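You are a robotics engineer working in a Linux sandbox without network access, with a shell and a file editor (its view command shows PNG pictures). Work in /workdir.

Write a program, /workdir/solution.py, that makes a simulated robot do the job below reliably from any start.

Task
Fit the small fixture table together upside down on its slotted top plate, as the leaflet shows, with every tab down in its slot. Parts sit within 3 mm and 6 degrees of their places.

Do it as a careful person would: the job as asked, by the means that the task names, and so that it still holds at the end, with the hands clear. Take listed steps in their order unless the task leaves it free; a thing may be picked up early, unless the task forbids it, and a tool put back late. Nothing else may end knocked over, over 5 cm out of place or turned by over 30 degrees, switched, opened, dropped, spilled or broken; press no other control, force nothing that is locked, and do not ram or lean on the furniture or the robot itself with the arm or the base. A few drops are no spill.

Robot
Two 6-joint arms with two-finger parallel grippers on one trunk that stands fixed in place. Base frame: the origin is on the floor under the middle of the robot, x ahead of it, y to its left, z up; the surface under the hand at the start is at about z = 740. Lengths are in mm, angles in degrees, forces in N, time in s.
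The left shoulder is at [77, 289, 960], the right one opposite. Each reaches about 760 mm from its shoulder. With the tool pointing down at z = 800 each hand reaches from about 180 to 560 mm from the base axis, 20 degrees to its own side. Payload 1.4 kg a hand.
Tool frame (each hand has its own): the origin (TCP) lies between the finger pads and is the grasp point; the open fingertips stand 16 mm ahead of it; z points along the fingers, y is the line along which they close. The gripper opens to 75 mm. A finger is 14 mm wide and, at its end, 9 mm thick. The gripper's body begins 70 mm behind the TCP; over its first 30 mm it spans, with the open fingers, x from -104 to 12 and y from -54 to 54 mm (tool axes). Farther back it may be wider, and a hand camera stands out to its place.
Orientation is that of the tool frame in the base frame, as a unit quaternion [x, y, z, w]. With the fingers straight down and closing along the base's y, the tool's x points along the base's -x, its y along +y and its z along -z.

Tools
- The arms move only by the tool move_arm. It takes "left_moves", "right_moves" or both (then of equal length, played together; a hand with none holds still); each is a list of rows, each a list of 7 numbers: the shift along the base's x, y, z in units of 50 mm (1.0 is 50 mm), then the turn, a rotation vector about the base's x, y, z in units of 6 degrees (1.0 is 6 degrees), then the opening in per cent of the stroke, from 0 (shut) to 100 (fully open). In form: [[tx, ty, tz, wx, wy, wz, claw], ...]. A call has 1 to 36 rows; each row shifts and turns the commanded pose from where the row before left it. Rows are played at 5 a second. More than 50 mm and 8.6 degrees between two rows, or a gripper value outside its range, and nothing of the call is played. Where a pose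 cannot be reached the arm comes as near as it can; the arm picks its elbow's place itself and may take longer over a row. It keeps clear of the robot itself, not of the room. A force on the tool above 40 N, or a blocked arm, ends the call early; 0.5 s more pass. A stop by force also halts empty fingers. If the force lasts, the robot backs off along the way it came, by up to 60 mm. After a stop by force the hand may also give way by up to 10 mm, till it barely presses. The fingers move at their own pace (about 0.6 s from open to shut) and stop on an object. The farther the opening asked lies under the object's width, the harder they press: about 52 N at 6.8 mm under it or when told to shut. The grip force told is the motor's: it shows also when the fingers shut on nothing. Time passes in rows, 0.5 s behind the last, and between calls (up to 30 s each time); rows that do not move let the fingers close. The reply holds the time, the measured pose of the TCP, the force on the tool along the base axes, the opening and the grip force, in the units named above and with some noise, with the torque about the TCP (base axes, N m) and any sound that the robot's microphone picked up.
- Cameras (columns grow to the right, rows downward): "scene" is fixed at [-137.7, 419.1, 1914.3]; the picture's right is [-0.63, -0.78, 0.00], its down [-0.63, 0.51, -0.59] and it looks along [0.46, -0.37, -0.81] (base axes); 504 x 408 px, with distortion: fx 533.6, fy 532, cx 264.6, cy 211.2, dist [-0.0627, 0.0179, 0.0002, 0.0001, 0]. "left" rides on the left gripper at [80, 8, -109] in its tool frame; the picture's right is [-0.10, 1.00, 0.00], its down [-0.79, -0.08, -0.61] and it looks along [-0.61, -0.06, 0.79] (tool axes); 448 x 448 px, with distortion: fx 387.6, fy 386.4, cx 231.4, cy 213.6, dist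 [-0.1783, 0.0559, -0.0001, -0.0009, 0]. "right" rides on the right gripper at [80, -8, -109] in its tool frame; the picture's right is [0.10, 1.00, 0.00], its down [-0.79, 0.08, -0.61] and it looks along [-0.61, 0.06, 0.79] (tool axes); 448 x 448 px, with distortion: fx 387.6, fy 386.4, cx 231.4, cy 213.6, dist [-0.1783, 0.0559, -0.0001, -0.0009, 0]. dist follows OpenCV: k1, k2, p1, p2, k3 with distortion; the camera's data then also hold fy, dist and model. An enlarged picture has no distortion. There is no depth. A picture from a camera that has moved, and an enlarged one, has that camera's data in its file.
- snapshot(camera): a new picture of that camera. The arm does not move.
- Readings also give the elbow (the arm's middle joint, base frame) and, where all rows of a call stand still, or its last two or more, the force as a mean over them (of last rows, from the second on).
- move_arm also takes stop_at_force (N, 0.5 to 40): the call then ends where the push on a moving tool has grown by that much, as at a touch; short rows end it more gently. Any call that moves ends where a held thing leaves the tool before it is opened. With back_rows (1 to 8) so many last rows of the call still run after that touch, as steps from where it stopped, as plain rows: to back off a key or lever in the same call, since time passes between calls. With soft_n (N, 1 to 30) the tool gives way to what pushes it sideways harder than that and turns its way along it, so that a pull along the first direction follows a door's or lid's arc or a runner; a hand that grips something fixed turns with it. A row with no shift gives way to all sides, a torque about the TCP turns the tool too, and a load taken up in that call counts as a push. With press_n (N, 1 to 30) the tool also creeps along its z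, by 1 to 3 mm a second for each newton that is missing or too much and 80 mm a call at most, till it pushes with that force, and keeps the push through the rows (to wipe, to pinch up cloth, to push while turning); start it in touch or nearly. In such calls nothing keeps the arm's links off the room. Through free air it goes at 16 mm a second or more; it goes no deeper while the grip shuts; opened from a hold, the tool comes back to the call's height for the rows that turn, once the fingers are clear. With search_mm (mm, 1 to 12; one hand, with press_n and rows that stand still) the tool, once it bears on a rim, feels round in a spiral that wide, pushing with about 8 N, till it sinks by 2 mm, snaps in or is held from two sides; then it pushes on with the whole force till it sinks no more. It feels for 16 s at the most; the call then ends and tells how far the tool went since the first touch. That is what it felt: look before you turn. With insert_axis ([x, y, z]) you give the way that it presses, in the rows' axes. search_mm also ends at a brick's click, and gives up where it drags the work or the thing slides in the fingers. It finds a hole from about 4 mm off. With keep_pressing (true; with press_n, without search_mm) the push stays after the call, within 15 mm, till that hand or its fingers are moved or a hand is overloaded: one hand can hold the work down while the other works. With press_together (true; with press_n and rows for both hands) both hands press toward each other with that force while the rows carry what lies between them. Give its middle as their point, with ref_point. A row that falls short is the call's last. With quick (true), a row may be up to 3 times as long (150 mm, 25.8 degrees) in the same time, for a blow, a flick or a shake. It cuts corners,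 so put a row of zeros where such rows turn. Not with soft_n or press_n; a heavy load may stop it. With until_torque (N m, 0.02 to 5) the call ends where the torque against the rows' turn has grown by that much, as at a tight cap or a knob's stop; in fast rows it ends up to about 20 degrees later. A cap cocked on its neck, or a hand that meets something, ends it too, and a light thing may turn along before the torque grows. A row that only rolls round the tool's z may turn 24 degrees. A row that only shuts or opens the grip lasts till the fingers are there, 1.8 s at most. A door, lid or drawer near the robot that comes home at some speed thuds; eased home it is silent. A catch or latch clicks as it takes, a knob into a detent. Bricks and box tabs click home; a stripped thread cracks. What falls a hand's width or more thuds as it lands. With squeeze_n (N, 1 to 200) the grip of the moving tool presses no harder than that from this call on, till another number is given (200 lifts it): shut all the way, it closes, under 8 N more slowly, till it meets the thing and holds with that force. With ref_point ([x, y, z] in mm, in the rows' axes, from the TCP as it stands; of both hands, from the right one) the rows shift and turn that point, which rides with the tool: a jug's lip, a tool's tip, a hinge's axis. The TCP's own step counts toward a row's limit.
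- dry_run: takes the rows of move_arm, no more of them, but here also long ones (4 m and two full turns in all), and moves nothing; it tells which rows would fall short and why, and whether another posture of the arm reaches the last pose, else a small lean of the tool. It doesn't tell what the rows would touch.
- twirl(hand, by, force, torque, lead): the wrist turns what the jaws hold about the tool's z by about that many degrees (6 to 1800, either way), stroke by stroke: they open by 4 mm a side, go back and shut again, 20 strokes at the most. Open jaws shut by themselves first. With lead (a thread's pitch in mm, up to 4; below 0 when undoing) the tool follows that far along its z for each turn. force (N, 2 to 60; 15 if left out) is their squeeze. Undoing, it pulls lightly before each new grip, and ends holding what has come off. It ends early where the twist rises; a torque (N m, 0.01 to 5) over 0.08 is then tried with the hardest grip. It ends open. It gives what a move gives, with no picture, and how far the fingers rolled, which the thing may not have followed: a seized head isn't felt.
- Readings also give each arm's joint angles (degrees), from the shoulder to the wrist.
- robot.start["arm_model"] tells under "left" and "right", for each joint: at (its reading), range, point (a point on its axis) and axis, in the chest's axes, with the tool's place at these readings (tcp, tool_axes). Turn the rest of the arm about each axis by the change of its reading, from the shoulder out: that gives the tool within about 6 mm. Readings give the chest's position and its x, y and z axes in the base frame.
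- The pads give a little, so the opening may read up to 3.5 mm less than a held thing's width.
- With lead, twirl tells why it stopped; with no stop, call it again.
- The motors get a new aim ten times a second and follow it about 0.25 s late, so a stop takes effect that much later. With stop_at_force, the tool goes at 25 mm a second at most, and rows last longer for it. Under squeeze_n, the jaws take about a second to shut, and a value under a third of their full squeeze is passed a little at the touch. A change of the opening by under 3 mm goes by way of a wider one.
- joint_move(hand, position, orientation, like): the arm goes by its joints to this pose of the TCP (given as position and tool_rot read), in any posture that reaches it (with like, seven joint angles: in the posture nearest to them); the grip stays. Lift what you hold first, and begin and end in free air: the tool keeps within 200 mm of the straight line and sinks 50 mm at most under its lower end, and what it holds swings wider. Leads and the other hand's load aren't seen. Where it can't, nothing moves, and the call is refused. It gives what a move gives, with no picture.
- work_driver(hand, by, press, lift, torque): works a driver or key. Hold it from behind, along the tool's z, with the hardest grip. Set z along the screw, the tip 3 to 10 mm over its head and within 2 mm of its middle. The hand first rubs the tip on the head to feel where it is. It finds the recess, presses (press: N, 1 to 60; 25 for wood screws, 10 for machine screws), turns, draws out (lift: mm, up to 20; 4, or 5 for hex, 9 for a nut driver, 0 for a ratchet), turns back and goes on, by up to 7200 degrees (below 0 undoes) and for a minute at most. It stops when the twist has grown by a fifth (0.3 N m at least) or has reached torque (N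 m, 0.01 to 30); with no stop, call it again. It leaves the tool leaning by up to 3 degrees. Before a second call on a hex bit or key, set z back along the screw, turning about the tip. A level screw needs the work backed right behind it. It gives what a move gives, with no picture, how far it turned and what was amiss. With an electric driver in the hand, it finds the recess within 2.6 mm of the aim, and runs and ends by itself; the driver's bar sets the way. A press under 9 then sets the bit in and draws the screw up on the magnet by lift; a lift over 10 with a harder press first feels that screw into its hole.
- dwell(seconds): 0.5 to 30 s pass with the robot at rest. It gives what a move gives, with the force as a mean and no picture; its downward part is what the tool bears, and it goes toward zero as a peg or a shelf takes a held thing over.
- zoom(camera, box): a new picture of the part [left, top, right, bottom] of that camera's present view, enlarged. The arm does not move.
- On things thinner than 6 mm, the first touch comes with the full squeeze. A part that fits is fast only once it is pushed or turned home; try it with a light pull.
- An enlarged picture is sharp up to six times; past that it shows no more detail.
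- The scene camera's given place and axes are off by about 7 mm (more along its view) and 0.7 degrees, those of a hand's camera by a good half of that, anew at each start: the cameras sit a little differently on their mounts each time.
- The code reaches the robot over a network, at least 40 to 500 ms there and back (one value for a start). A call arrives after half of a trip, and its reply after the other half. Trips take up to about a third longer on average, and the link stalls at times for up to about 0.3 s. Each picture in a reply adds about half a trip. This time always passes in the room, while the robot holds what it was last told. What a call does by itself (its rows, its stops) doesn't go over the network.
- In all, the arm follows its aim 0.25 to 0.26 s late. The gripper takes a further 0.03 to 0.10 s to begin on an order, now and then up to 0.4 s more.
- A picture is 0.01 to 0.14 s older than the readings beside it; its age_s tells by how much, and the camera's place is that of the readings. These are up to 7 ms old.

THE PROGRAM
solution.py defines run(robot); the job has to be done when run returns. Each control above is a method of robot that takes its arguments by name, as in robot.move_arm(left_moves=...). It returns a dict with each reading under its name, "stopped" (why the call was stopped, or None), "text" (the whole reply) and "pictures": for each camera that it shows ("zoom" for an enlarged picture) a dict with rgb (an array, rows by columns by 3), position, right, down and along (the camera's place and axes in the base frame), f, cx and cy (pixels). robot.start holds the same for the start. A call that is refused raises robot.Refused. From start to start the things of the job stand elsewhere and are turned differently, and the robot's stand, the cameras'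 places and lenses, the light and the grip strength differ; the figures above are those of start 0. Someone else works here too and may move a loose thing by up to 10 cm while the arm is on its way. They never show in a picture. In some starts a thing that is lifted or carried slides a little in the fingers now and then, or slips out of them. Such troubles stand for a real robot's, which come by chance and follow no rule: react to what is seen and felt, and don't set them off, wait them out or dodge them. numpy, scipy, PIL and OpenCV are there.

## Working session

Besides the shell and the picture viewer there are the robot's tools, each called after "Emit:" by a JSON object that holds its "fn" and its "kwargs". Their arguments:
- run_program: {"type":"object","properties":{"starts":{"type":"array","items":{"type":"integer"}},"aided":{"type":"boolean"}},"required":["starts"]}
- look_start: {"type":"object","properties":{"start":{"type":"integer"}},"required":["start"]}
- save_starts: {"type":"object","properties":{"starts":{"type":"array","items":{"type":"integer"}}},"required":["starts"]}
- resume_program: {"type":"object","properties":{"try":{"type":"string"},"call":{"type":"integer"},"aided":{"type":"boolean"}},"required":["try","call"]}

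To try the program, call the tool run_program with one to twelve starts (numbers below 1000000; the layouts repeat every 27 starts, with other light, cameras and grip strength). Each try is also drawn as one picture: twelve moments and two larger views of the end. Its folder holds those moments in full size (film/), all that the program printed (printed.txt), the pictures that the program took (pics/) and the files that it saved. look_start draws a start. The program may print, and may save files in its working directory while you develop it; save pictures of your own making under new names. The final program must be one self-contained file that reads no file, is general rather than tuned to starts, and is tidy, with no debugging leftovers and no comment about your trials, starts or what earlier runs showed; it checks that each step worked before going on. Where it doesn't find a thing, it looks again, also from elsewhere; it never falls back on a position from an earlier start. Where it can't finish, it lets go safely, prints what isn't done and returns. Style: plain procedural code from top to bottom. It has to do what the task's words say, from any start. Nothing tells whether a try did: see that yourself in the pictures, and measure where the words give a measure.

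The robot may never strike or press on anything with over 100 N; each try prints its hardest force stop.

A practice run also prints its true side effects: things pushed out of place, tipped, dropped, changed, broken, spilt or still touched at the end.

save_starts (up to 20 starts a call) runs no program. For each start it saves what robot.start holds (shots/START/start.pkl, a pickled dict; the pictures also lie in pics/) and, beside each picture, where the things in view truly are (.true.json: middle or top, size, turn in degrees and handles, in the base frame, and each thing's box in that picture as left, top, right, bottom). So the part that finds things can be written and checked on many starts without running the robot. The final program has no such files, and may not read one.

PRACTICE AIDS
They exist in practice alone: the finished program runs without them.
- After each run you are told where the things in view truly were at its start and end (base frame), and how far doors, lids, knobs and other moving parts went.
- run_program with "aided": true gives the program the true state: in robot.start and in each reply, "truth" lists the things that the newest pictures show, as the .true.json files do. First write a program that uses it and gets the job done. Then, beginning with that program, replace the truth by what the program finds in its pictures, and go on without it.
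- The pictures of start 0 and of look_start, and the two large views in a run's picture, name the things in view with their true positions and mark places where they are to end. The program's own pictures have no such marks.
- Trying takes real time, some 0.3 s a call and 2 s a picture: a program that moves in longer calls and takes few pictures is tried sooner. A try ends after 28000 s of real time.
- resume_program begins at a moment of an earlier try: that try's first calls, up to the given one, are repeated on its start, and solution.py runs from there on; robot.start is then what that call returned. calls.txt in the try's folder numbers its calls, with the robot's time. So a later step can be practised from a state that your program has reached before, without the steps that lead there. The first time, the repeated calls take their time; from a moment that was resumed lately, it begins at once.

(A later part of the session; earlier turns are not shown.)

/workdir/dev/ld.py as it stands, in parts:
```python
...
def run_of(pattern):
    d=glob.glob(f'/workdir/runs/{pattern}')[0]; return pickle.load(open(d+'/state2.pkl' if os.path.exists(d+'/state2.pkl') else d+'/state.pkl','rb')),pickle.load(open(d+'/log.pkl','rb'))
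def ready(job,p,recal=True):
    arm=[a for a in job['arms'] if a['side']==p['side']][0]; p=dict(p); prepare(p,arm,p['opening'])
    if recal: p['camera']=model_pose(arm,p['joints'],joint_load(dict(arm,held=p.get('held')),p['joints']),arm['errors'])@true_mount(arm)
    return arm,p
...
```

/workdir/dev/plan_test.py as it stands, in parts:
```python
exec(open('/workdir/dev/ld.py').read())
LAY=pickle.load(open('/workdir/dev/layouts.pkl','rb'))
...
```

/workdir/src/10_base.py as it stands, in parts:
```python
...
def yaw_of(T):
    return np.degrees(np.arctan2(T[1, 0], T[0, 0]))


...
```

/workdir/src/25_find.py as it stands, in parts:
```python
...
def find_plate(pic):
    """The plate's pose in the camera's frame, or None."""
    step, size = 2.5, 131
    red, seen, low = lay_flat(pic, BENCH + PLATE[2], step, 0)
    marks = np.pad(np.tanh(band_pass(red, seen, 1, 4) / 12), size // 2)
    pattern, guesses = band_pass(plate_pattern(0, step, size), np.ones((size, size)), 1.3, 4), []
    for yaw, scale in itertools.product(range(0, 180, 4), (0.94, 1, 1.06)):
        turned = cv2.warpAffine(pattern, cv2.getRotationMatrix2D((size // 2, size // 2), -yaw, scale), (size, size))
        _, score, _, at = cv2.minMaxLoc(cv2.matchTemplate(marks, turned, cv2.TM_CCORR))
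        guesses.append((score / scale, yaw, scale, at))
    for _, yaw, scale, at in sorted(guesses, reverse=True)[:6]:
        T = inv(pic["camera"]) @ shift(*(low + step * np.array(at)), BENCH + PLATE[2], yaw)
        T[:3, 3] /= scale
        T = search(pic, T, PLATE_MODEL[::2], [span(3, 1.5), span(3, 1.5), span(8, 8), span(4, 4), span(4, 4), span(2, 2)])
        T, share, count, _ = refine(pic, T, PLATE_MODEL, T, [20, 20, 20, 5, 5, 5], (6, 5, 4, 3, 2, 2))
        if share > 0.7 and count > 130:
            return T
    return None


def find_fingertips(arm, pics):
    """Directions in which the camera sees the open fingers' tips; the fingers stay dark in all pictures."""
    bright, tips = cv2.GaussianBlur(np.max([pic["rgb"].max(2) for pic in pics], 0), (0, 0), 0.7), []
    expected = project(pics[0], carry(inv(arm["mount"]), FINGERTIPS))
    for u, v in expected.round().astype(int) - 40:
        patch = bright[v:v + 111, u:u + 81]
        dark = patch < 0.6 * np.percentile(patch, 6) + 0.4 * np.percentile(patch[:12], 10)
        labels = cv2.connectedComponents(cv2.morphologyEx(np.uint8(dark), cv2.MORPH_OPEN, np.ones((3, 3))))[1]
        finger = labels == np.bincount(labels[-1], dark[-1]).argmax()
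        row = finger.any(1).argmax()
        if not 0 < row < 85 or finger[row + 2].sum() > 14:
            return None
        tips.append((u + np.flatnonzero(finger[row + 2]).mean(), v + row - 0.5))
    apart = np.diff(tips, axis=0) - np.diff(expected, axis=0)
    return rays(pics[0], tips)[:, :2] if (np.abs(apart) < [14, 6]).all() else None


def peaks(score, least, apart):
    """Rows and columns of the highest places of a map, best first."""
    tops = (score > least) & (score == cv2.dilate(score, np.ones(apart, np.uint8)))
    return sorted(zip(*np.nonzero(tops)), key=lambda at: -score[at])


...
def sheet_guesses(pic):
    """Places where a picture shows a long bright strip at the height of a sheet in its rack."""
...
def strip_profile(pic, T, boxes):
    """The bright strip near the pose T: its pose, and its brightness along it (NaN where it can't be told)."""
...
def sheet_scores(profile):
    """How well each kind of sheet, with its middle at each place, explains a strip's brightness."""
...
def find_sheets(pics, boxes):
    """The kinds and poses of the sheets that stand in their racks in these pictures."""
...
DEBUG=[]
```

View /workdir/view/a.png

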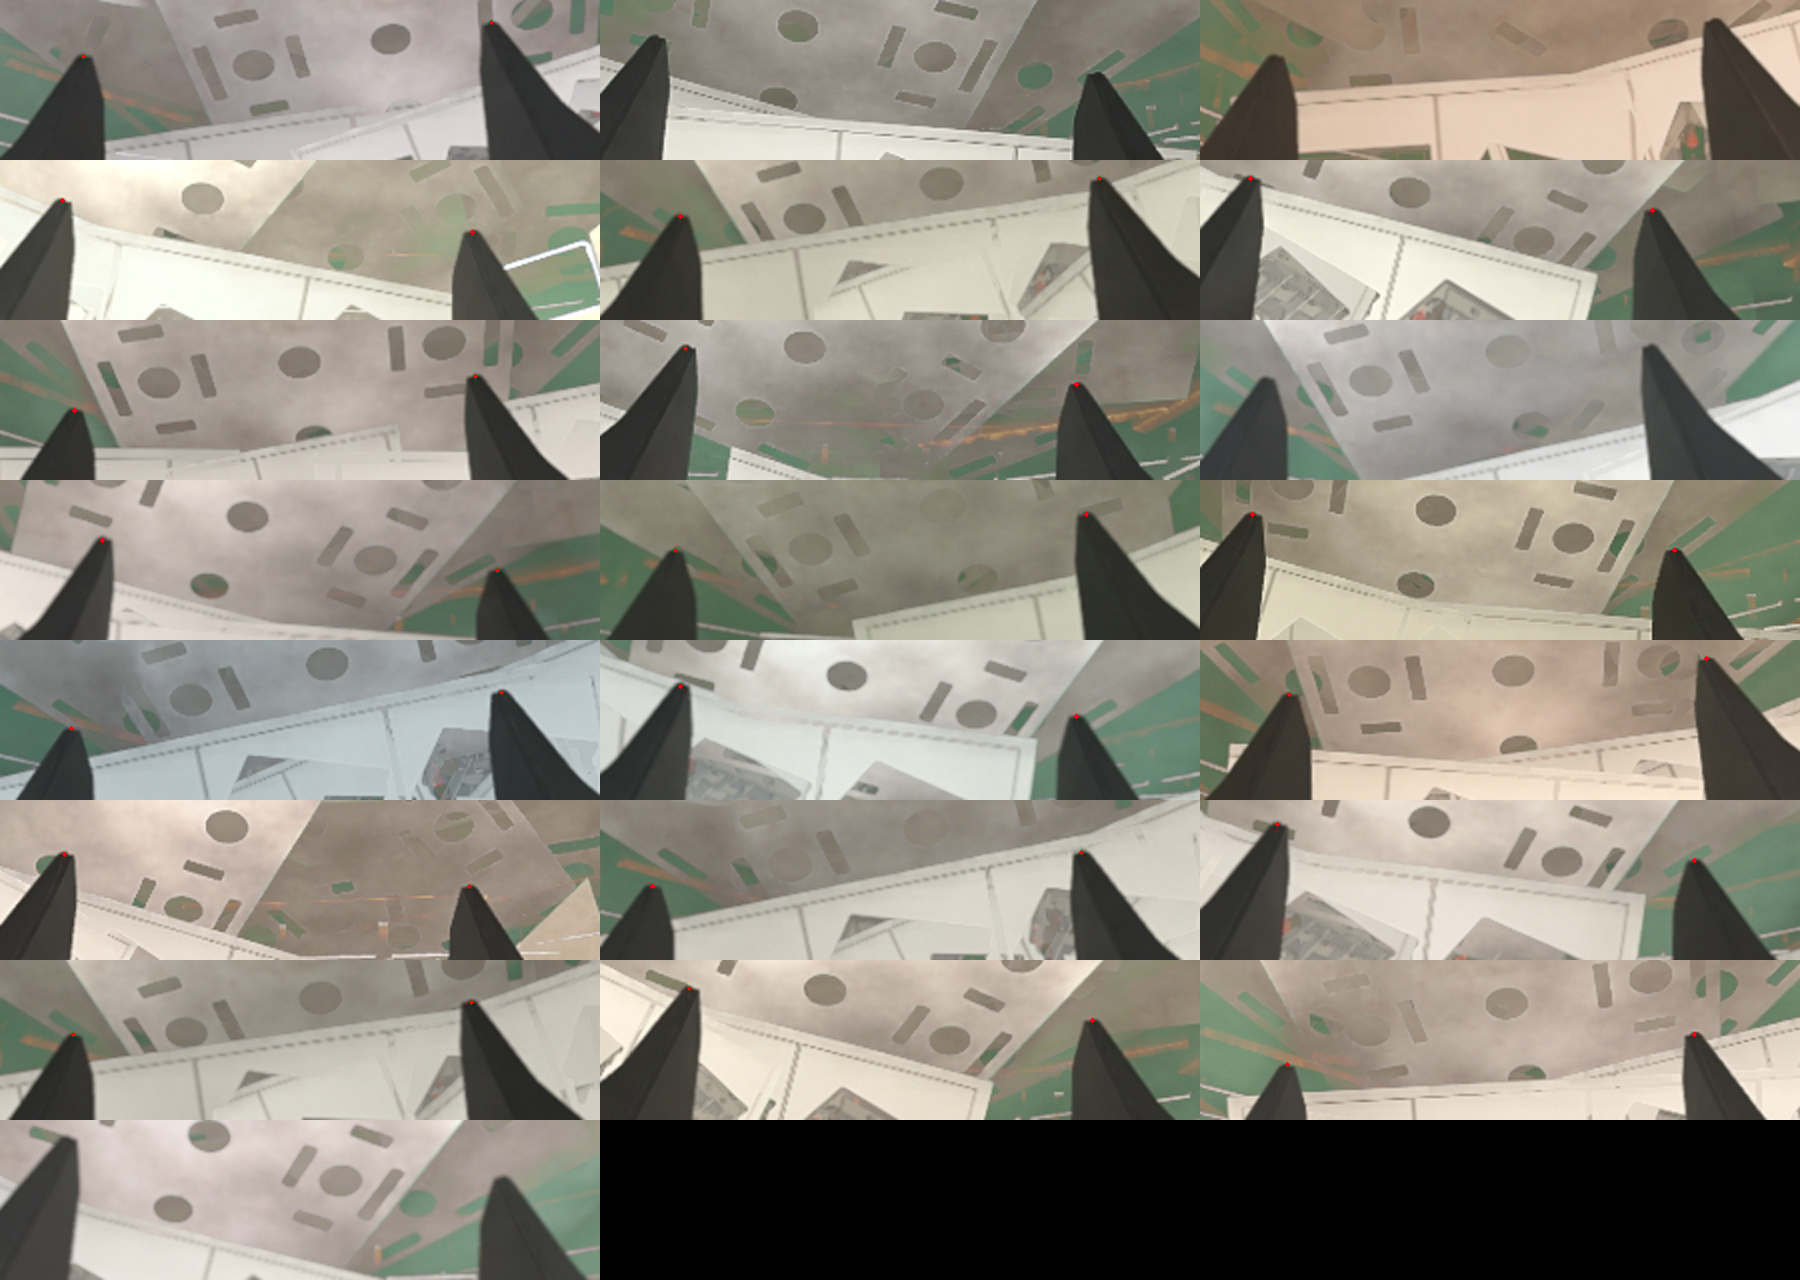

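View /workdir/view/b.png

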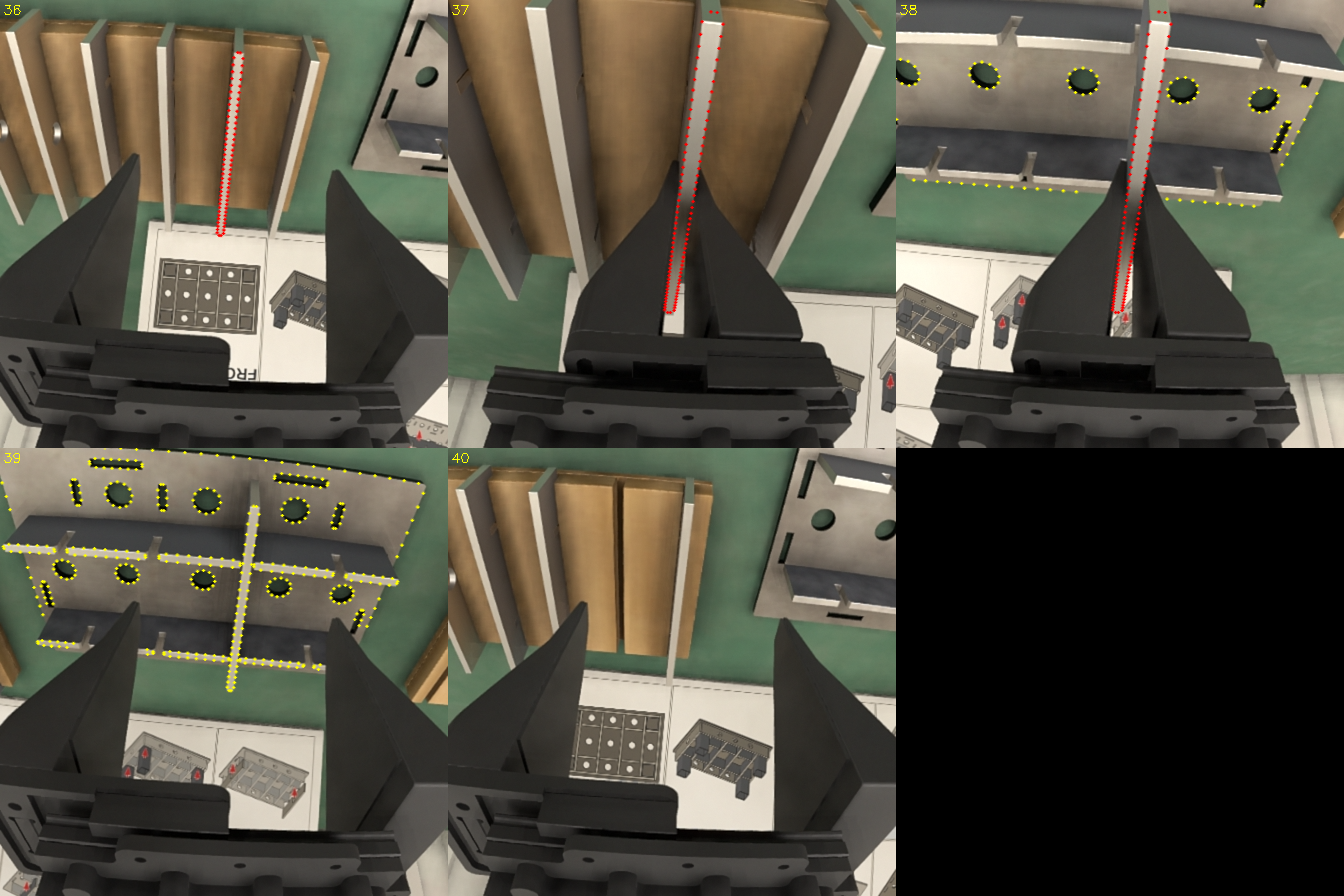

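```bash
cd /workdir && cat > /tmp/v.py <<'E'
exec(open('/workdir/dev/ld.py').read())
src=open('/workdir/src/25_find.py').read()
a=src.index('def find_fingertips'); b=src.index('def peaks')
exec(src[a:b].replace("    apart = np","    print(np.diff(tips, axis=0) - np.diff(expected, axis=0))\n    apart = np").replace("            return None","            print('row',row,finger[row+2].sum()); return None"))
for r,k in (('023_start0',1),('023_start1',0),('024_start38',0),('025_start4',1)):
    job,L=run_of(r); a=job['arms'][k]
    pics=[p for p in L[:28] if p['side']==a['side'] and p['opening']>70]
    find_fingertips(a,pics)
job,L=run_of('025_start2')
arm,p=ready(job,L[40])
g=sheet_guesses(p); print([(round(s,2),T[:2,3].round(),round(yaw_of(T))) for s,T in g])
print([(k,T[:2,3].round()) for k,T in find_sheets([p],[])],DEBUG)
print([(q['kind'],q['pose'][:2,3].round()) for q in job['loose']])
for s,T in g:
    if abs(T[1,3]+120)<10:
        P,prof=strip_profile(p,T,[]); print(P[:2,3]); print(prof[::5]); sc=cv2.blur(sheet_scores(prof),(3,1))[:,150:331]; print(sc.max(1),sc.argmax(1)-90)
E
python /tmp/v.py
```

```text
[[16.4   1.52]]
[[15.46 -0.44]]
[[-14.37   1.44]]
[[15.22  2.35]]
[(np.float32(0.15), array([422., -13.]), -88), (np.float32(0.19), array([ 461., -119.]), -4), (np.float32(0.19), array([ 420., -240.]), -4), (np.float32(0.19), array([ 422., -240.]), -4), (np.float32(0.18), array([ 405., -199.]), -4), (np.float32(0.25), array([ 425., -240.]), 0), (np.float32(0.25), array([ 427., -240.]), 0), (np.float32(0.25), array([ 429., -240.]), 0), (np.float32(0.25), array([ 431., -240.]), 0), (np.float32(0.25), array([ 433., -240.]), 0), (np.float32(0.25), array([ 435., -240.]), 0), (np.float32(0.25), array([ 437., -240.]), 0), (np.float32(0.25), array([ 439., -240.]), 0), (np.float32(0.25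), array([ 441., -240.]), 0), (np.float32(0.25), array([ 419., -238.]), 0), (np.float32(0.25), array([ 421., -238.]), 0), (np.float32(0.25), array([ 423., -238.]), 0), (np.float32(0.25), array([ 425., -238.]), 0), (np.float32(0.25), array([ 427., -238.]), 0), (np.float32(0.25), array([ 429., -238.]), 0), (np.float32(0.25), array([ 431., -238.]), 0), (np.float32(0.25), array([ 433., -238.]), 0), (np.float32(0.25), array([ 435., -238.]), 0), (np.float32(0.25), array([ 437., -238.]), 0), (np.float32(0.25), array([ 439., -238.]), 0), (np.float32(0.25), array([ 441., -238.]), 0), (np.float32(0.25), array([ 443., -238.]), 0), (np.float32(0.25), array([ 413., -120.]), 0), (np.float32(0.25), array([ 415., -120.]), 0), (np.float32(0.25), array([ 417., -120.]), 0), (np.float32(0.25), array([ 419., -120.]), 0), (np.float32(0.25), array([ 421., -120.]), 0), (np.float32(0.25), array([ 423., -120.]), 0), (np.float32(0.25), array([ 425., -120.]), 0), (np.float32(0.25), array([ 427., -120.]), 0), (np.float32(0.25), array([ 429., -120.]), 0), (np.float32(0.25), array([ 431., -120.]), 0), (np.float32(0.25), array([ 433., -120.]), 0), (np.float32(0.25), array([ 413., -118.]), 0), (np.float32(0.25), array([ 415., -118.]), 0), (np.float32(0.25), array([ 417., -118.]), 0), (np.float32(0.25), array([ 419., -118.]), 0), (np.float32(0.25), array([ 421., -118.]), 0), (np.float32(0.25), array([ 423., -118.]), 0), (np.float32(0.25), array([ 425., -118.]), 0), (np.float32(0.25), array([ 427., -118.]), 0), (np.float32(0.25), array([ 429., -118.]), 0), (np.float32(0.25), array([ 431., -118.]), 0), (np.float32(0.25), array([ 433., -118.]), 0), (np.float32(0.25), array([ 435., -118.]), 0), (np.float32(0.25), array([ 437., -118.]), 0), (np.float32(0.25), array([ 439., -118.]), 0), (np.float32(0.25), array([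 441., -118.]), 0), (np.float32(0.25), array([ 443., -118.]), 0), (np.float32(0.25), array([ 445., -118.]), 0), (np.float32(0.25), array([ 447., -118.]), 0), (np.float32(0.25), array([ 449., -118.]), 0), (np.float32(0.25), array([ 451., -118.]), 0), (np.float32(0.25), array([ 453., -118.]), 0), (np.float32(0.25), array([ 455., -118.]), 0), (np.float32(0.25), array([ 457., -118.]), 0), (np.float32(0.25), array([ 459., -118.]), 0), (np.float32(0.25), array([ 461., -118.]), 0), (np.float32(0.25), array([ 463., -118.]), 0), (np.float32(0.25), array([ 465., -118.]), 0), (np.float32(0.25), array([ 467., -118.]), 0), (np.float32(0.22), array([ 411., -200.]), 0), (np.float32(0.24), array([ 418., -119.]), 4), (np.float32(0.23), array([ 441., -240.]), 4), (np.float32(0.2), array([ 412., -200.]), 4), (np.float32(0.14), array([423., -10.]), 88)]
[('cross rib', array([ 446., -239.])), ('long apron', array([ 483., -118.])), ('cross rib', array([ 445., -199.])), ('long rib', array([422.,  64.]))] [(array([0.39, 0.45, 0.45, 0.45]), 1, 1), (array([0.49, 0.47, 0.55, 0.47]), 1, 1), (array([0.34, 0.36, 0.36, 0.36]), 1, 1), (array([0.42, 0.3 , 0.3 , 0.3 ]), 1, 1)]
[('leg', array([ 292., -130.])), ('leg', array([ 240., -199.])), ('leg', array([ 354., -404.])), ('leg', array([ 323., -345.])), ('long apron', array([394., 360.])), ('long apron', array([393., 406.])), ('cross rib', array([ 441., -120.])), ('short apron', array([ 445., -279.])), ('cross rib', array([ 444., -239.])), ('cross rib', array([ 443., -198.])), ('short apron', array([ 448., -320.]))]
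[ 460.48 -119.16]
[ nan  nan  nan  nan  nan  nan  nan  nan  nan  nan  nan  nan  nan  nan  nan  nan  nan  nan  nan  nan  nan  nan  nan  nan  nan 0.78 0.75 0.71 0.63 0.72 0.83 0.88 0.89
 0.9  0.94 0.94 0.95 0.96 0.99 0.99 0.99 1.   1.02 1.01 1.01 1.01 1.01 1.01 1.   0.99 0.99 0.98 0.96 0.97 0.96 0.93 0.94 0.91  nan  nan  nan  nan  nan  nan  nan  nan
  nan 0.78 0.77 0.77 0.79 0.75 0.75 0.81 0.77 0.75 0.76 0.77  nan  nan 0.75 0.74 0.73 0.73  nan  nan  nan  nan  nan  nan  nan  nan  nan  nan  nan  nan  nan]
[0.26 0.42 0.32 0.42] [ 20 -19  19 -14]
[ 412.69 -119.38]
[ nan  nan  nan  nan  nan  nan  nan  nan  nan  nan  nan  nan  nan  nan  nan  nan  nan  nan  nan  nan  nan  nan  nan  nan  nan  nan  nan  nan  nan  nan  nan  nan  nan
  nan  nan 0.75 0.72 0.74 0.76 0.76 1.02 1.02 1.01 1.   1.   1.   1.   1.   1.01 1.   1.   1.   1.   0.99 0.99 0.99 0.99 0.98 0.98 0.98 0.99 0.99 0.99 0.99 0.99 0.99
 0.99 0.99  nan  nan  nan  nan  nan  nan  nan  nan  nan 0.98 0.97 1.   0.97 0.94 0.97 0.95 0.93 0.93 0.95 0.93 0.89 0.9  0.92 0.89 0.86 0.87  nan  nan  nan]
[0.49 0.47 0.55 0.47] [70 31 70 36]
[ 414.69 -119.38]
[ nan  nan  nan  nan  nan  nan  nan  nan  nan  nan  nan  nan  nan  nan  nan  nan  nan  nan  nan  nan  nan  nan  nan  nan  nan  nan  nan  nan  nan  nan  nan  nan  nan
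  nan 0.76 0.74 0.7  0.76 0.76 0.8  1.03 1.02 1.01 1.   1.   1.   1.   1.01 1.01 1.   1.   1.   0.99 0.99 0.99 0.99 0.99 0.98 0.98 0.98 0.99 0.99 0.99 0.99 0.99 0.99
 0.99  nan  nan  nan  nan  nan  nan  nan  nan  nan 1.02 0.97 0.98 0.99 0.95 0.95 0.97 0.93 0.92 0.93 0.94 0.91 0.89 0.91 0.91 0.87 0.85  nan  nan  nan  nan]
[0.49 0.47 0.55 0.47] [68 29 68 34]
[ 416.69 -119.38]
[ nan  nan  nan  nan  nan  nan  nan  nan  nan  nan  nan  nan  nan  nan  nan  nan  nan  nan  nan  nan  nan  nan  nan  nan  nan  nan  nan  nan  nan  nan  nan  nan  nan
  nan 0.75 0.72 0.71 0.76 0.76 1.04 1.02 1.01 1.   1.   1.   1.   1.   1.   1.01 1.   1.   1.   0.99 0.98 0.99 0.99 0.99 0.98 0.98 0.98 0.99 0.99 0.99 0.99 0.99 0.99
 0.99  nan  nan  nan  nan  nan  nan  nan  nan  nan 0.99 0.96 0.99 0.97 0.94 0.96 0.95 0.92 0.92 0.94 0.93 0.89 0.89 0.91 0.89 0.86 0.86  nan  nan  nan  nan]
[0.49 0.47 0.55 0.47] [66 27 66 32]
[ 418.69 -119.38]
[ nan  nan  nan  nan  nan  nan  nan  nan  nan  nan  nan  nan  nan  nan  nan  nan  nan  nan  nan  nan  nan  nan  nan  nan  nan  nan  nan  nan  nan  nan  nan  nan  nan
  nan 0.74 0.71 0.75 0.76 0.76 1.03 1.02 1.01 1.   1.   1.   1.   1.   1.   1.   1.   1.   0.99 0.99 0.99 0.99 0.99 0.98 0.98 0.98 0.99 0.99 0.99 0.99 0.99 0.99 0.99
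  nan  nan  nan  nan  nan  nan  nan  nan  nan  nan 0.97 0.97 0.99 0.95 0.94 0.96 0.93 0.91 0.92 0.93 0.91 0.88 0.9  0.91 0.87 0.84 0.86  nan  nan  nan  nan]
[0.49 0.47 0.55 0.47] [64 25 64 30]
[ 420.69 -119.38]
[ nan  nan  nan  nan  nan  nan  nan  nan  nan  nan  nan  nan  nan  nan  nan  nan  nan  nan  nan  nan  nan  nan  nan  nan  nan  nan  nan  nan  nan  nan  nan  nan  nan
 0.75 0.73 0.69 0.76 0.77 1.01 1.03 1.02 1.   1.   1.   1.   1.   1.   1.   1.   1.   1.   0.99 0.99 0.99 0.99 0.99 0.98 0.98 0.98 0.99 0.99 0.99 0.99 0.99 0.99 0.99
  nan  nan  nan  nan  nan  nan  nan  nan  nan 0.99 0.96 0.98 0.97 0.93 0.95 0.95 0.92 0.91 0.93 0.93 0.89 0.88 0.9  0.89 0.86 0.84  nan  nan  nan  nan  nan]
[0.49 0.47 0.55 0.47] [62 23 62 28]
[ 422.69 -119.38]
[ nan  nan  nan  nan  nan  nan  nan  nan  nan  nan  nan  nan  nan  nan  nan  nan  nan  nan  nan  nan  nan  nan  nan  nan  nan  nan  nan  nan  nan  nan  nan  nan  nan
 0.75 0.72 0.75 0.77 0.76 1.03 1.02 1.01 1.   1.   1.   1.   1.   1.   1.   1.   1.   1.   0.99 0.99 0.99 0.99 0.98 0.98 0.98 0.98 0.99 0.99 0.99 0.99 0.99 0.99 0.99
  nan  nan  nan  nan  nan  nan  nan  nan  nan 0.97 0.96 0.98 0.95 0.92 0.95 0.93 0.91 0.91 0.93 0.91 0.88 0.89 0.9  0.87 0.84 0.85  nan  nan  nan  nan  nan]
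[0.49 0.47 0.55 0.47] [60 21 60 26]
[ 424.69 -119.38]
[ nan  nan  nan  nan  nan  nan  nan  nan  nan  nan  nan  nan  nan  nan  nan  nan  nan  nan  nan  nan  nan  nan  nan  nan  nan  nan  nan  nan  nan  nan  nan  nan 0.76
 0.74 0.7  0.77 0.77 0.8  1.03 1.02 1.01 1.   1.   1.   1.   1.   1.   1.   1.   1.   0.99 0.99 0.99 0.99 0.99 0.98 0.98 0.98 0.98 0.99 0.99 0.99 0.99 0.99 0.99  nan
  nan  nan  nan  nan  nan  nan  nan  nan 1.01 0.95 0.96 0.97 0.93 0.93 0.95 0.92 0.9  0.92 0.92 0.89 0.87 0.89 0.89 0.86 0.83  nan  nan  nan  nan  nan  nan]
[0.49 0.47 0.55 0.47] [58 19 58 24]
[ 426.69 -119.38]
[ nan  nan  nan  nan  nan  nan  nan  nan  nan  nan  nan  nan  nan  nan  nan  nan  nan  nan  nan  nan  nan  nan  nan  nan  nan  nan  nan  nan  nan  nan  nan  nan 0.75
 0.72 0.71 0.77 0.76 1.04 1.02 1.01 1.   1.   1.   1.   1.   1.   1.   1.   1.   1.   0.99 0.99 0.99 0.99 0.99 0.98 0.98 0.98 0.99 0.99 0.99 0.99 0.99 0.99 0.99  nan
  nan  nan  nan  nan  nan  nan  nan  nan 0.97 0.95 0.98 0.95 0.92 0.94 0.94 0.9  0.9  0.92 0.91 0.88 0.88 0.9  0.87 0.84 0.84  nan  nan  nan  nan  nan  nan]
[0.49 0.47 0.55 0.47] [56 17 56 22]
[ 428.69 -119.38]
[ nan  nan  nan  nan  nan  nan  nan  nan  nan  nan  nan  nan  nan  nan  nan  nan  nan  nan  nan  nan  nan  nan  nan  nan  nan  nan  nan  nan  nan  nan  nan  nan 0.74
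 0.71 0.76 0.77 0.76 1.03 1.03 1.01 1.   1.   1.   1.   1.   1.   1.   1.   1.   1.   0.99 0.99 0.99 0.99 0.98 0.98 0.98 0.98 0.99 0.99 0.99 0.99 0.99 0.99  nan  nan
  nan  nan  nan  nan  nan  nan  nan  nan 0.95 0.95 0.97 0.93 0.92 0.94 0.92 0.89 0.91 0.92 0.89 0.87 0.88 0.89 0.86 0.83 0.85  nan  nan  nan  nan  nan  nan]
[0.49 0.47 0.54 0.47] [54 15 54 20]
[ 430.69 -119.38]
[ nan  nan  nan  nan  nan  nan  nan  nan  nan  nan  nan  nan  nan  nan  nan  nan  nan  nan  nan  nan  nan  nan  nan  nan  nan  nan  nan  nan  nan  nan  nan 0.75 0.73
 0.69 0.77 0.77 1.01 1.03 1.02 1.   1.   1.   1.   1.   1.   1.   1.   1.   1.   0.99 0.99 0.99 0.99 0.99 0.98 0.98 0.98 0.99 0.99 0.99 0.99 0.99 0.99 0.99  nan  nan
  nan  nan  nan  nan  nan  nan  nan 0.97 0.94 0.96 0.95 0.91 0.93 0.94 0.9  0.89 0.91 0.91 0.88 0.87 0.89 0.88 0.84 0.83  nan  nan  nan  nan  nan  nan  nan]
[0.48 0.47 0.54 0.47] [52 13 52 18]
[ 432.69 -119.38]
[ nan  nan  nan  nan  nan  nan  nan  nan  nan  nan  nan  nan  nan  nan  nan  nan  nan  nan  nan  nan  nan  nan  nan  nan  nan  nan  nan  nan  nan  nan  nan 0.75 0.72
 0.75 0.77 0.77 1.03 1.03 1.02 1.   1.   1.   1.   1.   1.   1.   1.   1.   1.   1.   0.99 0.99 0.99 0.99 0.98 0.98 0.98 0.99 0.99 0.99 0.99 0.99 0.99 0.99  nan  nan
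  nan  nan  nan  nan  nan  nan  nan 0.95 0.94 0.97 0.93 0.91 0.94 0.92 0.89 0.9  0.91 0.89 0.86 0.87 0.89 0.86 0.82 0.83  nan  nan  nan  nan  nan  nan  nan]
[0.48 0.47 0.54 0.47] [50 11 50 16]
[ 412.69 -119.38]
[ nan  nan  nan  nan  nan  nan  nan  nan  nan  nan  nan  nan  nan  nan  nan  nan  nan  nan  nan  nan  nan  nan  nan  nan  nan  nan  nan  nan  nan  nan  nan  nan  nan
  nan  nan 0.75 0.72 0.74 0.76 0.76 1.02 1.02 1.01 1.   1.   1.   1.   1.   1.01 1.   1.   1.   1.   0.99 0.99 0.99 0.99 0.98 0.98 0.98 0.99 0.99 0.99 0.99 0.99 0.99
 0.99 0.99  nan  nan  nan  nan  nan  nan  nan  nan  nan 0.98 0.97 1.   0.97 0.94 0.97 0.95 0.93 0.93 0.95 0.93 0.89 0.9  0.92 0.89 0.86 0.87  nan  nan  nan]
[0.49 0.47 0.55 0.47] [70 31 70 36]
[ 414.69 -119.38]
[ nan  nan  nan  nan  nan  nan  nan  nan  nan  nan  nan  nan  nan  nan  nan  nan  nan  nan  nan  nan  nan  nan  nan  nan  nan  nan  nan  nan  nan  nan  nan  nan  nan
  nan 0.76 0.74 0.7  0.76 0.76 0.8  1.03 1.02 1.01 1.   1.   1.   1.   1.01 1.01 1.   1.   1.   0.99 0.99 0.99 0.99 0.99 0.98 0.98 0.98 0.99 0.99 0.99 0.99 0.99 0.99
 0.99  nan  nan  nan  nan  nan  nan  nan  nan  nan 1.02 0.97 0.98 0.99 0.95 0.95 0.97 0.93 0.92 0.93 0.94 0.91 0.89 0.91 0.91 0.87 0.85  nan  nan  nan  nan]
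[0.49 0.47 0.55 0.47] [68 29 68 34]
[ 416.69 -119.38]
[ nan  nan  nan  nan  nan  nan  nan  nan  nan  nan  nan  nan  nan  nan  nan  nan  nan  nan  nan  nan  nan  nan  nan  nan  nan  nan  nan  nan  nan  nan  nan  nan  nan
  nan 0.75 0.72 0.71 0.76 0.76 1.04 1.02 1.01 1.   1.   1.   1.   1.   1.   1.01 1.   1.   1.   0.99 0.98 0.99 0.99 0.99 0.98 0.98 0.98 0.99 0.99 0.99 0.99 0.99 0.99
 0.99  nan  nan  nan  nan  nan  nan  nan  nan  nan 0.99 0.96 0.99 0.97 0.94 0.96 0.95 0.92 0.92 0.94 0.93 0.89 0.89 0.91 0.89 0.86 0.86  nan  nan  nan  nan]
[0.49 0.47 0.55 0.47] [66 27 66 32]
[ 418.69 -119.38]
[ nan  nan  nan  nan  nan  nan  nan  nan  nan  nan  nan  nan  nan  nan  nan  nan  nan  nan  nan  nan  nan  nan  nan  nan  nan  nan  nan  nan  nan  nan  nan  nan  nan
  nan 0.74 0.71 0.75 0.76 0.76 1.03 1.02 1.01 1.   1.   1.   1.   1.   1.   1.   1.   1.   0.99 0.99 0.99 0.99 0.99 0.98 0.98 0.98 0.99 0.99 0.99 0.99 0.99 0.99 0.99
  nan  nan  nan  nan  nan  nan  nan  nan  nan  nan 0.97 0.97 0.99 0.95 0.94 0.96 0.93 0.91 0.92 0.93 0.91 0.88 0.9  0.91 0.87 0.84  nan  nan  nan  nan  nan]
[0.49 0.47 0.55 0.47] [64 25 64 30]
[ 420.69 -119.38]
[ nan  nan  nan  nan  nan  nan  nan  nan  nan  nan  nan  nan  nan  nan  nan  nan  nan  nan  nan  nan  nan  nan  nan  nan  nan  nan  nan  nan  nan  nan  nan  nan  nan
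 0.75 0.73 0.69 0.76 0.77 1.01 1.03 1.02 1.   1.   1.   1.   1.   1.   1.   1.   1.   1.   0.99 0.99 0.99 0.99 0.99 0.98 0.98 0.98 0.99 0.99 0.99 0.99 0.99 0.99 0.99
  nan  nan  nan  nan  nan  nan  nan  nan  nan 0.99 0.96 0.98 0.97 0.93 0.95 0.95 0.92 0.91 0.93 0.93 0.89 0.88 0.9  0.89 0.86 0.84  nan  nan  nan  nan  nan]
[0.49 0.47 0.55 0.47] [62 23 62 28]
[ 422.69 -119.38]
[ nan  nan  nan  nan  nan  nan  nan  nan  nan  nan  nan  nan  nan  nan  nan  nan  nan  nan  nan  nan  nan  nan  nan  nan  nan  nan  nan  nan  nan  nan  nan  nan  nan
 0.75 0.72 0.75 0.77 0.76 1.03 1.02 1.01 1.   1.   1.   1.   1.   1.   1.   1.   1.   1.   0.99 0.99 0.99 0.99 0.98 0.98 0.98 0.98 0.99 0.99 0.99 0.99 0.99 0.99 0.99
  nan  nan  nan  nan  nan  nan  nan  nan  nan 0.97 0.96 0.98 0.95 0.92 0.95 0.93 0.91 0.91 0.93 0.91 0.88 0.89 0.9  0.87 0.84 0.85  nan  nan  nan  nan  nan]
[0.49 0.47 0.55 0.47] [60 21 60 26]
[ 424.69 -119.38]
[ nan  nan  nan  nan  nan  nan  nan  nan  nan  nan  nan  nan  nan  nan  nan  nan  nan  nan  nan  nan  nan  nan  nan  nan  nan  nan  nan  nan  nan  nan  nan  nan 0.76
 0.74 0.7  0.77 0.77 0.8  1.03 1.02 1.01 1.   1.   1.   1.   1.   1.   1.   1.   1.   0.99 0.99 0.99 0.99 0.99 0.98 0.98 0.98 0.98 0.99 0.99 0.99 0.99 0.99 0.99  nan
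  nan  nan  nan  nan  nan  nan  nan  nan 1.01 0.95 0.96 0.97 0.93 0.93 0.95 0.92 0.9  0.92 0.92 0.89 0.87 0.89 0.89 0.86 0.83  nan  nan  nan  nan  nan  nan]
[0.49 0.47 0.55 0.47] [58 19 58 24]
[ 426.69 -119.38]
[ nan  nan  nan  nan  nan  nan  nan  nan  nan  nan  nan  nan  nan  nan  nan  nan  nan  nan  nan  nan  nan  nan  nan  nan  nan  nan  nan  nan  nan  nan  nan  nan 0.75
 0.72 0.71 0.77 0.76 1.04 1.02 1.01 1.   1.   1.   1.   1.   1.   1.   1.   1.   1.   0.99 0.99 0.99 0.99 0.99 0.98 0.98 0.98 0.99 0.99 0.99 0.99 0.99 0.99 0.99  nan
  nan  nan  nan  nan  nan  nan  nan  nan 0.97 0.95 0.98 0.95 0.92 0.94 0.94 0.9  0.9  0.92 0.91 0.88 0.88 0.9  0.87 0.84 0.84  nan  nan  nan  nan  nan  nan]
[0.49 0.47 0.55 0.47] [56 17 56 22]
[ 428.69 -119.38]
[ nan  nan  nan  nan  nan  nan  nan  nan  nan  nan  nan  nan  nan  nan  nan  nan  nan  nan  nan  nan  nan  nan  nan  nan  nan  nan  nan  nan  nan  nan  nan  nan 0.74
 0.71 0.76 0.77 0.76 1.03 1.03 1.01 1.   1.   1.   1.   1.   1.   1.   1.   1.   1.   0.99 0.99 0.99 0.99 0.98 0.98 0.98 0.98 0.99 0.99 0.99 0.99 0.99 0.99  nan  nan
  nan  nan  nan  nan  nan  nan  nan  nan 0.95 0.95 0.97 0.93 0.92 0.94 0.92 0.89 0.91 0.92 0.89 0.87 0.88 0.89 0.86 0.83  nan  nan  nan  nan  nan  nan  nan]
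[0.49 0.47 0.54 0.47] [54 15 54 20]
[ 430.69 -119.38]
[ nan  nan  nan  nan  nan  nan  nan  nan  nan  nan  nan  nan  nan  nan  nan  nan  nan  nan  nan  nan  nan  nan  nan  nan  nan  nan  nan  nan  nan  nan  nan 0.75 0.73
 0.69 0.77 0.77 1.01 1.03 1.02 1.   1.   1.   1.   1.   1.   1.   1.   1.   1.   0.99 0.99 0.99 0.99 0.99 0.98 0.98 0.98 0.99 0.99 0.99 0.99 0.99 0.99 0.99  nan  nan
  nan  nan  nan  nan  nan  nan  nan 0.97 0.94 0.96 0.95 0.91 0.93 0.94 0.9  0.89 0.91 0.91 0.88 0.87 0.89 0.88 0.84 0.83  nan  nan  nan  nan  nan  nan  nan]
[0.48 0.47 0.54 0.47] [52 13 52 18]
[ 432.69 -119.38]
[ nan  nan  nan  nan  nan  nan  nan  nan  nan  nan  nan  nan  nan  nan  nan  nan  nan  nan  nan  nan  nan  nan  nan  nan  nan  nan  nan  nan  nan  nan  nan 0.75 0.72
 0.75 0.77 0.77 1.03 1.03 1.02 1.   1.   1.   1.   1.   1.   1.   1.   1.   1.   1.   0.99 0.99 0.99 0.99 0.98 0.98 0.98 0.99 0.99 0.99 0.99 0.99 0.99 0.99  nan  nan
  nan  nan  nan  nan  nan  nan  nan 0.95 0.94 0.97 0.93 0.91 0.94 0.92 0.89 0.9  0.91 0.89 0.86 0.87 0.89 0.86 0.82 0.83  nan  nan  nan  nan  nan  nan  nan]
[0.48 0.47 0.54 0.47] [50 11 50 16]
[ 434.69 -119.38]
[ nan  nan  nan  nan  nan  nan  nan  nan  nan  nan  nan  nan  nan  nan  nan  nan  nan  nan  nan  nan  nan  nan  nan  nan  nan  nan  nan  nan  nan  nan 0.76 0.74 0.7
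 0.77 0.77 0.8  1.03 1.03 1.01 1.   1.   1.   1.   1.   1.   1.   1.   1.   1.   0.99 0.99 0.99 0.99 0.99 0.98 0.98 0.99 0.99 0.99 0.99 0.99 1.   0.99  nan  nan  nan
  nan  nan  nan  nan  nan  nan 1.   0.94 0.95 0.96 0.91 0.92 0.94 0.9  0.88 0.9  0.91 0.88 0.86 0.88 0.88 0.84 0.82  nan  nan  nan  nan  nan  nan  nan  nan]
[0.48 0.47 0.54 0.47] [48  9 48 14]
[ 436.69 -118.88]
[ nan  nan  nan  nan  nan  nan  nan  nan  nan  nan  nan  nan  nan  nan  nan  nan  nan  nan  nan  nan  nan  nan  nan  nan  nan  nan  nan  nan  nan  nan 0.76 0.73 0.71
 0.77 0.77 1.04 1.03 1.02 1.01 1.01 1.   1.   1.01 1.01 1.01 1.   1.   1.   0.99 0.99 0.99 0.99 0.99 0.99 0.99 0.98 0.99 0.99 0.99 0.99 0.99 0.99 0.99  nan  nan  nan
  nan  nan  nan  nan  nan  nan 1.07 1.05 1.07 1.06 1.03 1.05 1.04 1.03 1.03 1.04 1.04 1.02 1.02 1.03 1.02 0.99 0.99  nan  nan  nan  nan  nan  nan  nan  nan]
[0.49 0.47 0.55 0.47] [46  7 46 12]
[ 438.69 -118.88]
[ nan  nan  nan  nan  nan  nan  nan  nan  nan  nan  nan  nan  nan  nan  nan  nan  nan  nan  nan  nan  nan  nan  nan  nan  nan  nan  nan  nan  nan  nan 0.75 0.71 0.76
 0.77 0.77 1.03 1.03 1.01 1.01 1.01 1.   1.   1.01 1.01 1.01 1.   1.   1.   0.99 0.99 0.99 0.99 0.99 0.99 0.99 0.99 0.99 0.99 0.99 0.99 0.99 0.99  nan  nan  nan  nan
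  nan  nan  nan  nan  nan  nan 1.05 1.06 1.07 1.04 1.03 1.05 1.03 1.02 1.03 1.04 1.03 1.01 1.02 1.03 1.   0.98  nan  nan  nan  nan  nan  nan  nan  nan  nan]
[0.49 0.47 0.55 0.47] [44  5 44 10]
[ 440.69 -118.88]
[ nan  nan  nan  nan  nan  nan  nan  nan  nan  nan  nan  nan  nan  nan  nan  nan  nan  nan  nan  nan  nan  nan  nan  nan  nan  nan  nan  nan  nan 0.75 0.74 0.69 0.77
 0.77 1.01 1.03 1.02 1.01 1.   1.   1.   1.01 1.01 1.01 1.   1.   1.   0.99 0.99 0.99 0.99 0.99 0.99 0.99 0.99 0.99 0.99 0.99 0.99 0.99 0.99 0.99  nan  nan  nan  nan
  nan  nan  nan  nan  nan 1.06 1.04 1.06 1.06 1.03 1.04 1.04 1.02 1.02 1.03 1.04 1.01 1.01 1.03 1.01 0.99 0.98  nan  nan  nan  nan  nan  nan  nan  nan  nan]
[0.49 0.47 0.55 0.47] [42  3 42  8]
[ 442.69 -118.88]
[ nan  nan  nan  nan  nan  nan  nan  nan  nan  nan  nan  nan  nan  nan  nan  nan  nan  nan  nan  nan  nan  nan  nan  nan  nan  nan  nan  nan  nan 0.75 0.72 0.75 0.77
 0.77 1.03 1.03 1.02 1.   1.01 1.   1.   1.01 1.01 1.01 1.   1.   1.   0.99 0.99 0.99 0.99 0.99 0.99 0.99 0.99 0.99 0.99 0.99 0.99 0.99 0.99 0.99  nan  nan  nan  nan
  nan  nan  nan  nan  nan 1.05 1.04 1.07 1.04 1.03 1.04 1.03 1.02 1.02 1.03 1.02 1.   1.01 1.02 1.   0.98 0.98  nan  nan  nan  nan  nan  nan  nan  nan  nan]
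[0.49 0.47 0.55 0.47] [40  1 40  6]
[ 444.69 -118.88]
[ nan  nan  nan  nan  nan  nan  nan  nan  nan  nan  nan  nan  nan  nan  nan  nan  nan  nan  nan  nan  nan  nan  nan  nan  nan  nan  nan  nan 0.76 0.74 0.7  0.77 0.77
 0.8  1.03 1.03 1.01 1.01 1.01 1.01 1.01 1.01 1.01 1.01 1.   1.   1.   0.99 0.99 0.99 0.99 0.99 0.99 0.99 0.99 0.99 0.99 0.99 0.99 0.99 0.99  nan  nan  nan  nan  nan
  nan  nan  nan  nan 1.07 1.04 1.05 1.06 1.03 1.03 1.04 1.02 1.01 1.02 1.03 1.01 1.   1.02 1.02 0.99 0.97  nan  nan  nan  nan  nan  nan  nan  nan  nan  nan]
[0.49 0.47 0.55 0.47] [38 -1 38  4]
[ 446.69 -118.88]
[ nan  nan  nan  nan  nan  nan  nan  nan  nan  nan  nan  nan  nan  nan  nan  nan  nan  nan  nan  nan  nan  nan  nan  nan  nan  nan  nan  nan 0.76 0.73 0.71 0.77 0.77
 1.04 1.03 1.02 1.01 1.01 1.   1.01 1.01 1.01 1.01 1.01 1.01 1.   1.   0.99 0.99 0.99 0.99 0.99 0.99 0.99 1.   0.99 0.99 0.99 0.99 0.99 0.99  nan  nan  nan  nan  nan
  nan  nan  nan  nan 1.05 1.03 1.06 1.05 1.02 1.04 1.03 1.01 1.01 1.03 1.03 1.   1.   1.02 1.   0.98 0.97  nan  nan  nan  nan  nan  nan  nan  nan  nan  nan]
[0.49 0.47 0.55 0.47] [36 -3 36  2]
[ 448.69 -118.88]
[ nan  nan  nan  nan  nan  nan  nan  nan  nan  nan  nan  nan  nan  nan  nan  nan  nan  nan  nan  nan  nan  nan  nan  nan  nan  nan  nan  nan 0.75 0.71 0.76 0.77 0.77
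 1.03 1.03 1.02 1.01 1.01 1.01 1.01 1.01 1.01 1.01 1.   1.   1.   1.   0.99 0.99 0.99 0.99 0.99 0.99 0.99 1.   1.   1.   1.   0.99 0.99  nan  nan  nan  nan  nan  nan
  nan  nan  nan  nan 0.98 0.98 1.   0.96 0.95 0.97 0.95 0.93 0.93 0.95 0.92 0.89 0.91 0.92 0.88 0.86  nan  nan  nan  nan  nan  nan  nan  nan  nan  nan  nan]
[0.49 0.47 0.55 0.47] [34 -5 34  0]
[ 450.69 -118.88]
[ nan  nan  nan  nan  nan  nan  nan  nan  nan  nan  nan  nan  nan  nan  nan  nan  nan  nan  nan  nan  nan  nan  nan  nan  nan  nan  nan 0.76 0.74 0.7  0.76 0.77 1.02
 1.03 1.02 1.01 1.01 1.01 1.01 1.01 1.01 1.01 1.01 1.01 1.01 1.   0.99 1.   0.99 1.   0.99 0.99 0.99 1.   1.   1.   1.   1.   1.   0.99  nan  nan  nan  nan  nan  nan
  nan  nan  nan 1.   0.97 0.99 0.98 0.94 0.96 0.97 0.93 0.92 0.94 0.94 0.9  0.89 0.92 0.9  0.87 0.86  nan  nan  nan  nan  nan  nan  nan  nan  nan  nan  nan]
[0.49 0.47 0.55 0.47] [32 -7 32 -2]
[ 452.69 -118.88]
[ nan  nan  nan  nan  nan  nan  nan  nan  nan  nan  nan  nan  nan  nan  nan  nan  nan  nan  nan  nan  nan  nan  nan  nan  nan  nan  nan 0.76 0.72 0.75 0.77 0.77 1.03
 1.03 1.02 1.01 1.01 1.01 1.01 1.01 1.01 1.01 1.01 1.01 1.   1.   0.99 0.99 1.   0.99 0.99 0.99 0.99 1.   1.   1.   1.   1.   1.   1.    nan  nan  nan  nan  nan  nan
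  nan  nan  nan 0.98 0.97 1.   0.96 0.94 0.97 0.95 0.92 0.92 0.94 0.92 0.89 0.9  0.92 0.89 0.85 0.86  nan  nan  nan  nan  nan  nan  nan  nan  nan  nan  nan]
[0.49 0.47 0.55 0.47] [30 -9 30 -4]
[ 454.69 -118.88]
[ nan  nan  nan  nan  nan  nan  nan  nan  nan  nan  nan  nan  nan  nan  nan  nan  nan  nan  nan  nan  nan  nan  nan  nan  nan  nan 0.77 0.74 0.71 0.77 0.77 0.8  1.04
 1.03 1.01 1.01 1.01 1.01 1.01 1.01 1.01 1.01 1.01 1.01 1.   1.   1.   0.99 0.99 0.99 0.99 0.99 0.99 1.   1.   1.   1.   1.   0.99  nan  nan  nan  nan  nan  nan  nan
  nan  nan 1.02 0.97 0.98 0.98 0.94 0.95 0.96 0.93 0.91 0.93 0.94 0.9  0.89 0.91 0.9  0.87 0.85  nan  nan  nan  nan  nan  nan  nan  nan  nan  nan  nan  nan]
[0.49 0.47 0.55 0.47] [ 28 -11  28  -6]
[ 456.69 -118.88]
[ nan  nan  nan  nan  nan  nan  nan  nan  nan  nan  nan  nan  nan  nan  nan  nan  nan  nan  nan  nan  nan  nan  nan  nan  nan  nan 0.76 0.73 0.71 0.77 0.77 1.05 1.03
 1.02 1.01 1.01 1.01 1.01 1.01 1.01 1.01 1.01 1.01 1.01 1.   0.99 1.   1.   0.99 0.99 0.99 0.99 1.   1.   1.   1.   1.   1.   0.99  nan  nan  nan  nan  nan  nan  nan
  nan  nan 0.98 0.96 0.99 0.96 0.93 0.96 0.95 0.92 0.91 0.93 0.92 0.89 0.89 0.91 0.89 0.85 0.85  nan  nan  nan  nan  nan  nan  nan  nan  nan  nan  nan  nan]
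[0.49 0.47 0.55 0.47] [ 26 -13  26  -8]
[ 458.69 -118.88]
[ nan  nan  nan  nan  nan  nan  nan  nan  nan  nan  nan  nan  nan  nan  nan  nan  nan  nan  nan  nan  nan  nan  nan  nan  nan  nan 0.75 0.72 0.76 0.77 0.77 1.04 1.03
 1.02 1.01 1.01 1.01 1.01 1.01 1.01 1.01 1.01 1.01 1.   1.   1.   0.99 0.99 0.99 0.99 0.99 0.99 1.   1.   1.   1.   1.   1.    nan  nan  nan  nan  nan  nan  nan  nan
  nan  nan 0.97 0.97 0.98 0.94 0.93 0.96 0.93 0.91 0.92 0.93 0.91 0.88 0.89 0.9  0.87 0.84  nan  nan  nan  nan  nan  nan  nan  nan  nan  nan  nan  nan  nan]
[0.49 0.47 0.55 0.47] [ 24 -15  24 -10]
[ 460.69 -118.88]
[ nan  nan  nan  nan  nan  nan  nan  nan  nan  nan  nan  nan  nan  nan  nan  nan  nan  nan  nan  nan  nan  nan  nan  nan  nan 0.76 0.74 0.7  0.77 0.77 1.02 1.04 1.03
 1.01 1.01 1.01 1.01 1.01 1.01 1.01 1.01 1.01 1.01 1.   1.   1.   0.99 1.   0.99 0.99 0.99 0.99 1.   1.   1.   1.   1.   1.    nan  nan  nan  nan  nan  nan  nan  nan
  nan 0.99 0.95 0.98 0.97 0.93 0.94 0.95 0.91 0.91 0.92 0.92 0.89 0.88 0.9  0.89 0.85 0.84  nan  nan  nan  nan  nan  nan  nan  nan  nan  nan  nan  nan  nan]
[0.49 0.47 0.55 0.47] [ 22 -17  22 -12]
[ 462.69 -118.88]
[ nan  nan  nan  nan  nan  nan  nan  nan  nan  nan  nan  nan  nan  nan  nan  nan  nan  nan  nan  nan  nan  nan  nan  nan  nan 0.76 0.72 0.75 0.78 0.77 1.04 1.03 1.02
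 1.01 1.01 1.01 1.01 1.01 1.01 1.01 1.01 1.01 1.01 1.   1.   1.   1.   0.99 0.99 0.99 0.99 1.   1.   1.   1.   1.   1.   1.    nan  nan  nan  nan  nan  nan  nan  nan
  nan 0.97 0.95 0.98 0.95 0.92 0.95 0.93 0.9  0.91 0.92 0.91 0.87 0.88 0.9  0.87 0.84 0.85  nan  nan  nan  nan  nan  nan  nan  nan  nan  nan  nan  nan  nan]
[0.49 0.47 0.55 0.47] [ 20 -19  20 -14]
[ 464.69 -118.88]
[ nan  nan  nan  nan  nan  nan  nan  nan  nan  nan  nan  nan  nan  nan  nan  nan  nan  nan  nan  nan  nan  nan  nan  nan 0.77 0.75 0.71 0.77 0.78 0.8  1.04 1.03 1.02
 1.01 1.01 1.01 1.01 1.01 1.01 1.01 1.01 1.01 1.   1.   1.   1.   1.   0.99 0.99 0.99 0.99 1.   1.   1.   1.   1.   1.    nan  nan  nan  nan  nan  nan  nan  nan  nan
 1.01 0.95 0.96 0.97 0.93 0.93 0.95 0.91 0.9  0.91 0.92 0.89 0.87 0.89 0.89 0.85 0.83  nan  nan  nan  nan  nan  nan  nan  nan  nan  nan  nan  nan  nan  nan]
[0.49 0.47 0.55 0.47] [ 18 -21  18 -16]
[ 466.69 -118.38]
[ nan  nan  nan  nan  nan  nan  nan  nan  nan  nan  nan  nan  nan  nan  nan  nan  nan  nan  nan  nan  nan  nan  nan  nan 0.76 0.73 0.72 0.78 0.77 1.05 1.03 1.02 1.01
 1.01 1.01 1.01 1.01 1.01 1.01 1.01 1.01 1.01 1.   0.99 1.   1.   1.   0.99 0.99 0.99 1.   0.99 1.   1.   0.99 1.   0.99  nan  nan  nan  nan  nan  nan  nan  nan  nan
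 1.06 1.05 1.08 1.06 1.03 1.05 1.04 1.03 1.02 1.04 1.04 1.01 1.02 1.03 1.01 0.99 0.98  nan  nan  nan  nan  nan  nan  nan  nan  nan  nan  nan  nan  nan  nan]
[0.49 0.47 0.55 0.47] [ 16 -23  16 -18]
[ 418.15 -119.68]
[ nan  nan  nan  nan  nan  nan  nan  nan  nan  nan  nan  nan  nan  nan  nan  nan  nan  nan  nan  nan  nan  nan  nan  nan  nan  nan  nan  nan  nan  nan  nan  nan  nan
  nan 0.75 0.72 0.76 0.77 0.77 1.02 1.02 1.01 1.01 1.   1.   1.   1.01 1.   1.   1.   1.   0.99 0.99 0.99 1.   0.99 0.99 0.99 0.99 0.99 0.99 0.99 1.   0.99 0.99 0.99
  nan  nan  nan  nan  nan  nan  nan  nan  nan  nan 1.01 1.02 1.04 1.01 0.99 1.01 1.   0.98 0.99 1.   0.98 0.96 0.97 0.99 0.96 0.94 0.95  nan  nan  nan  nan]
[0.48 0.47 0.54 0.47] [65 26 65 31]
```

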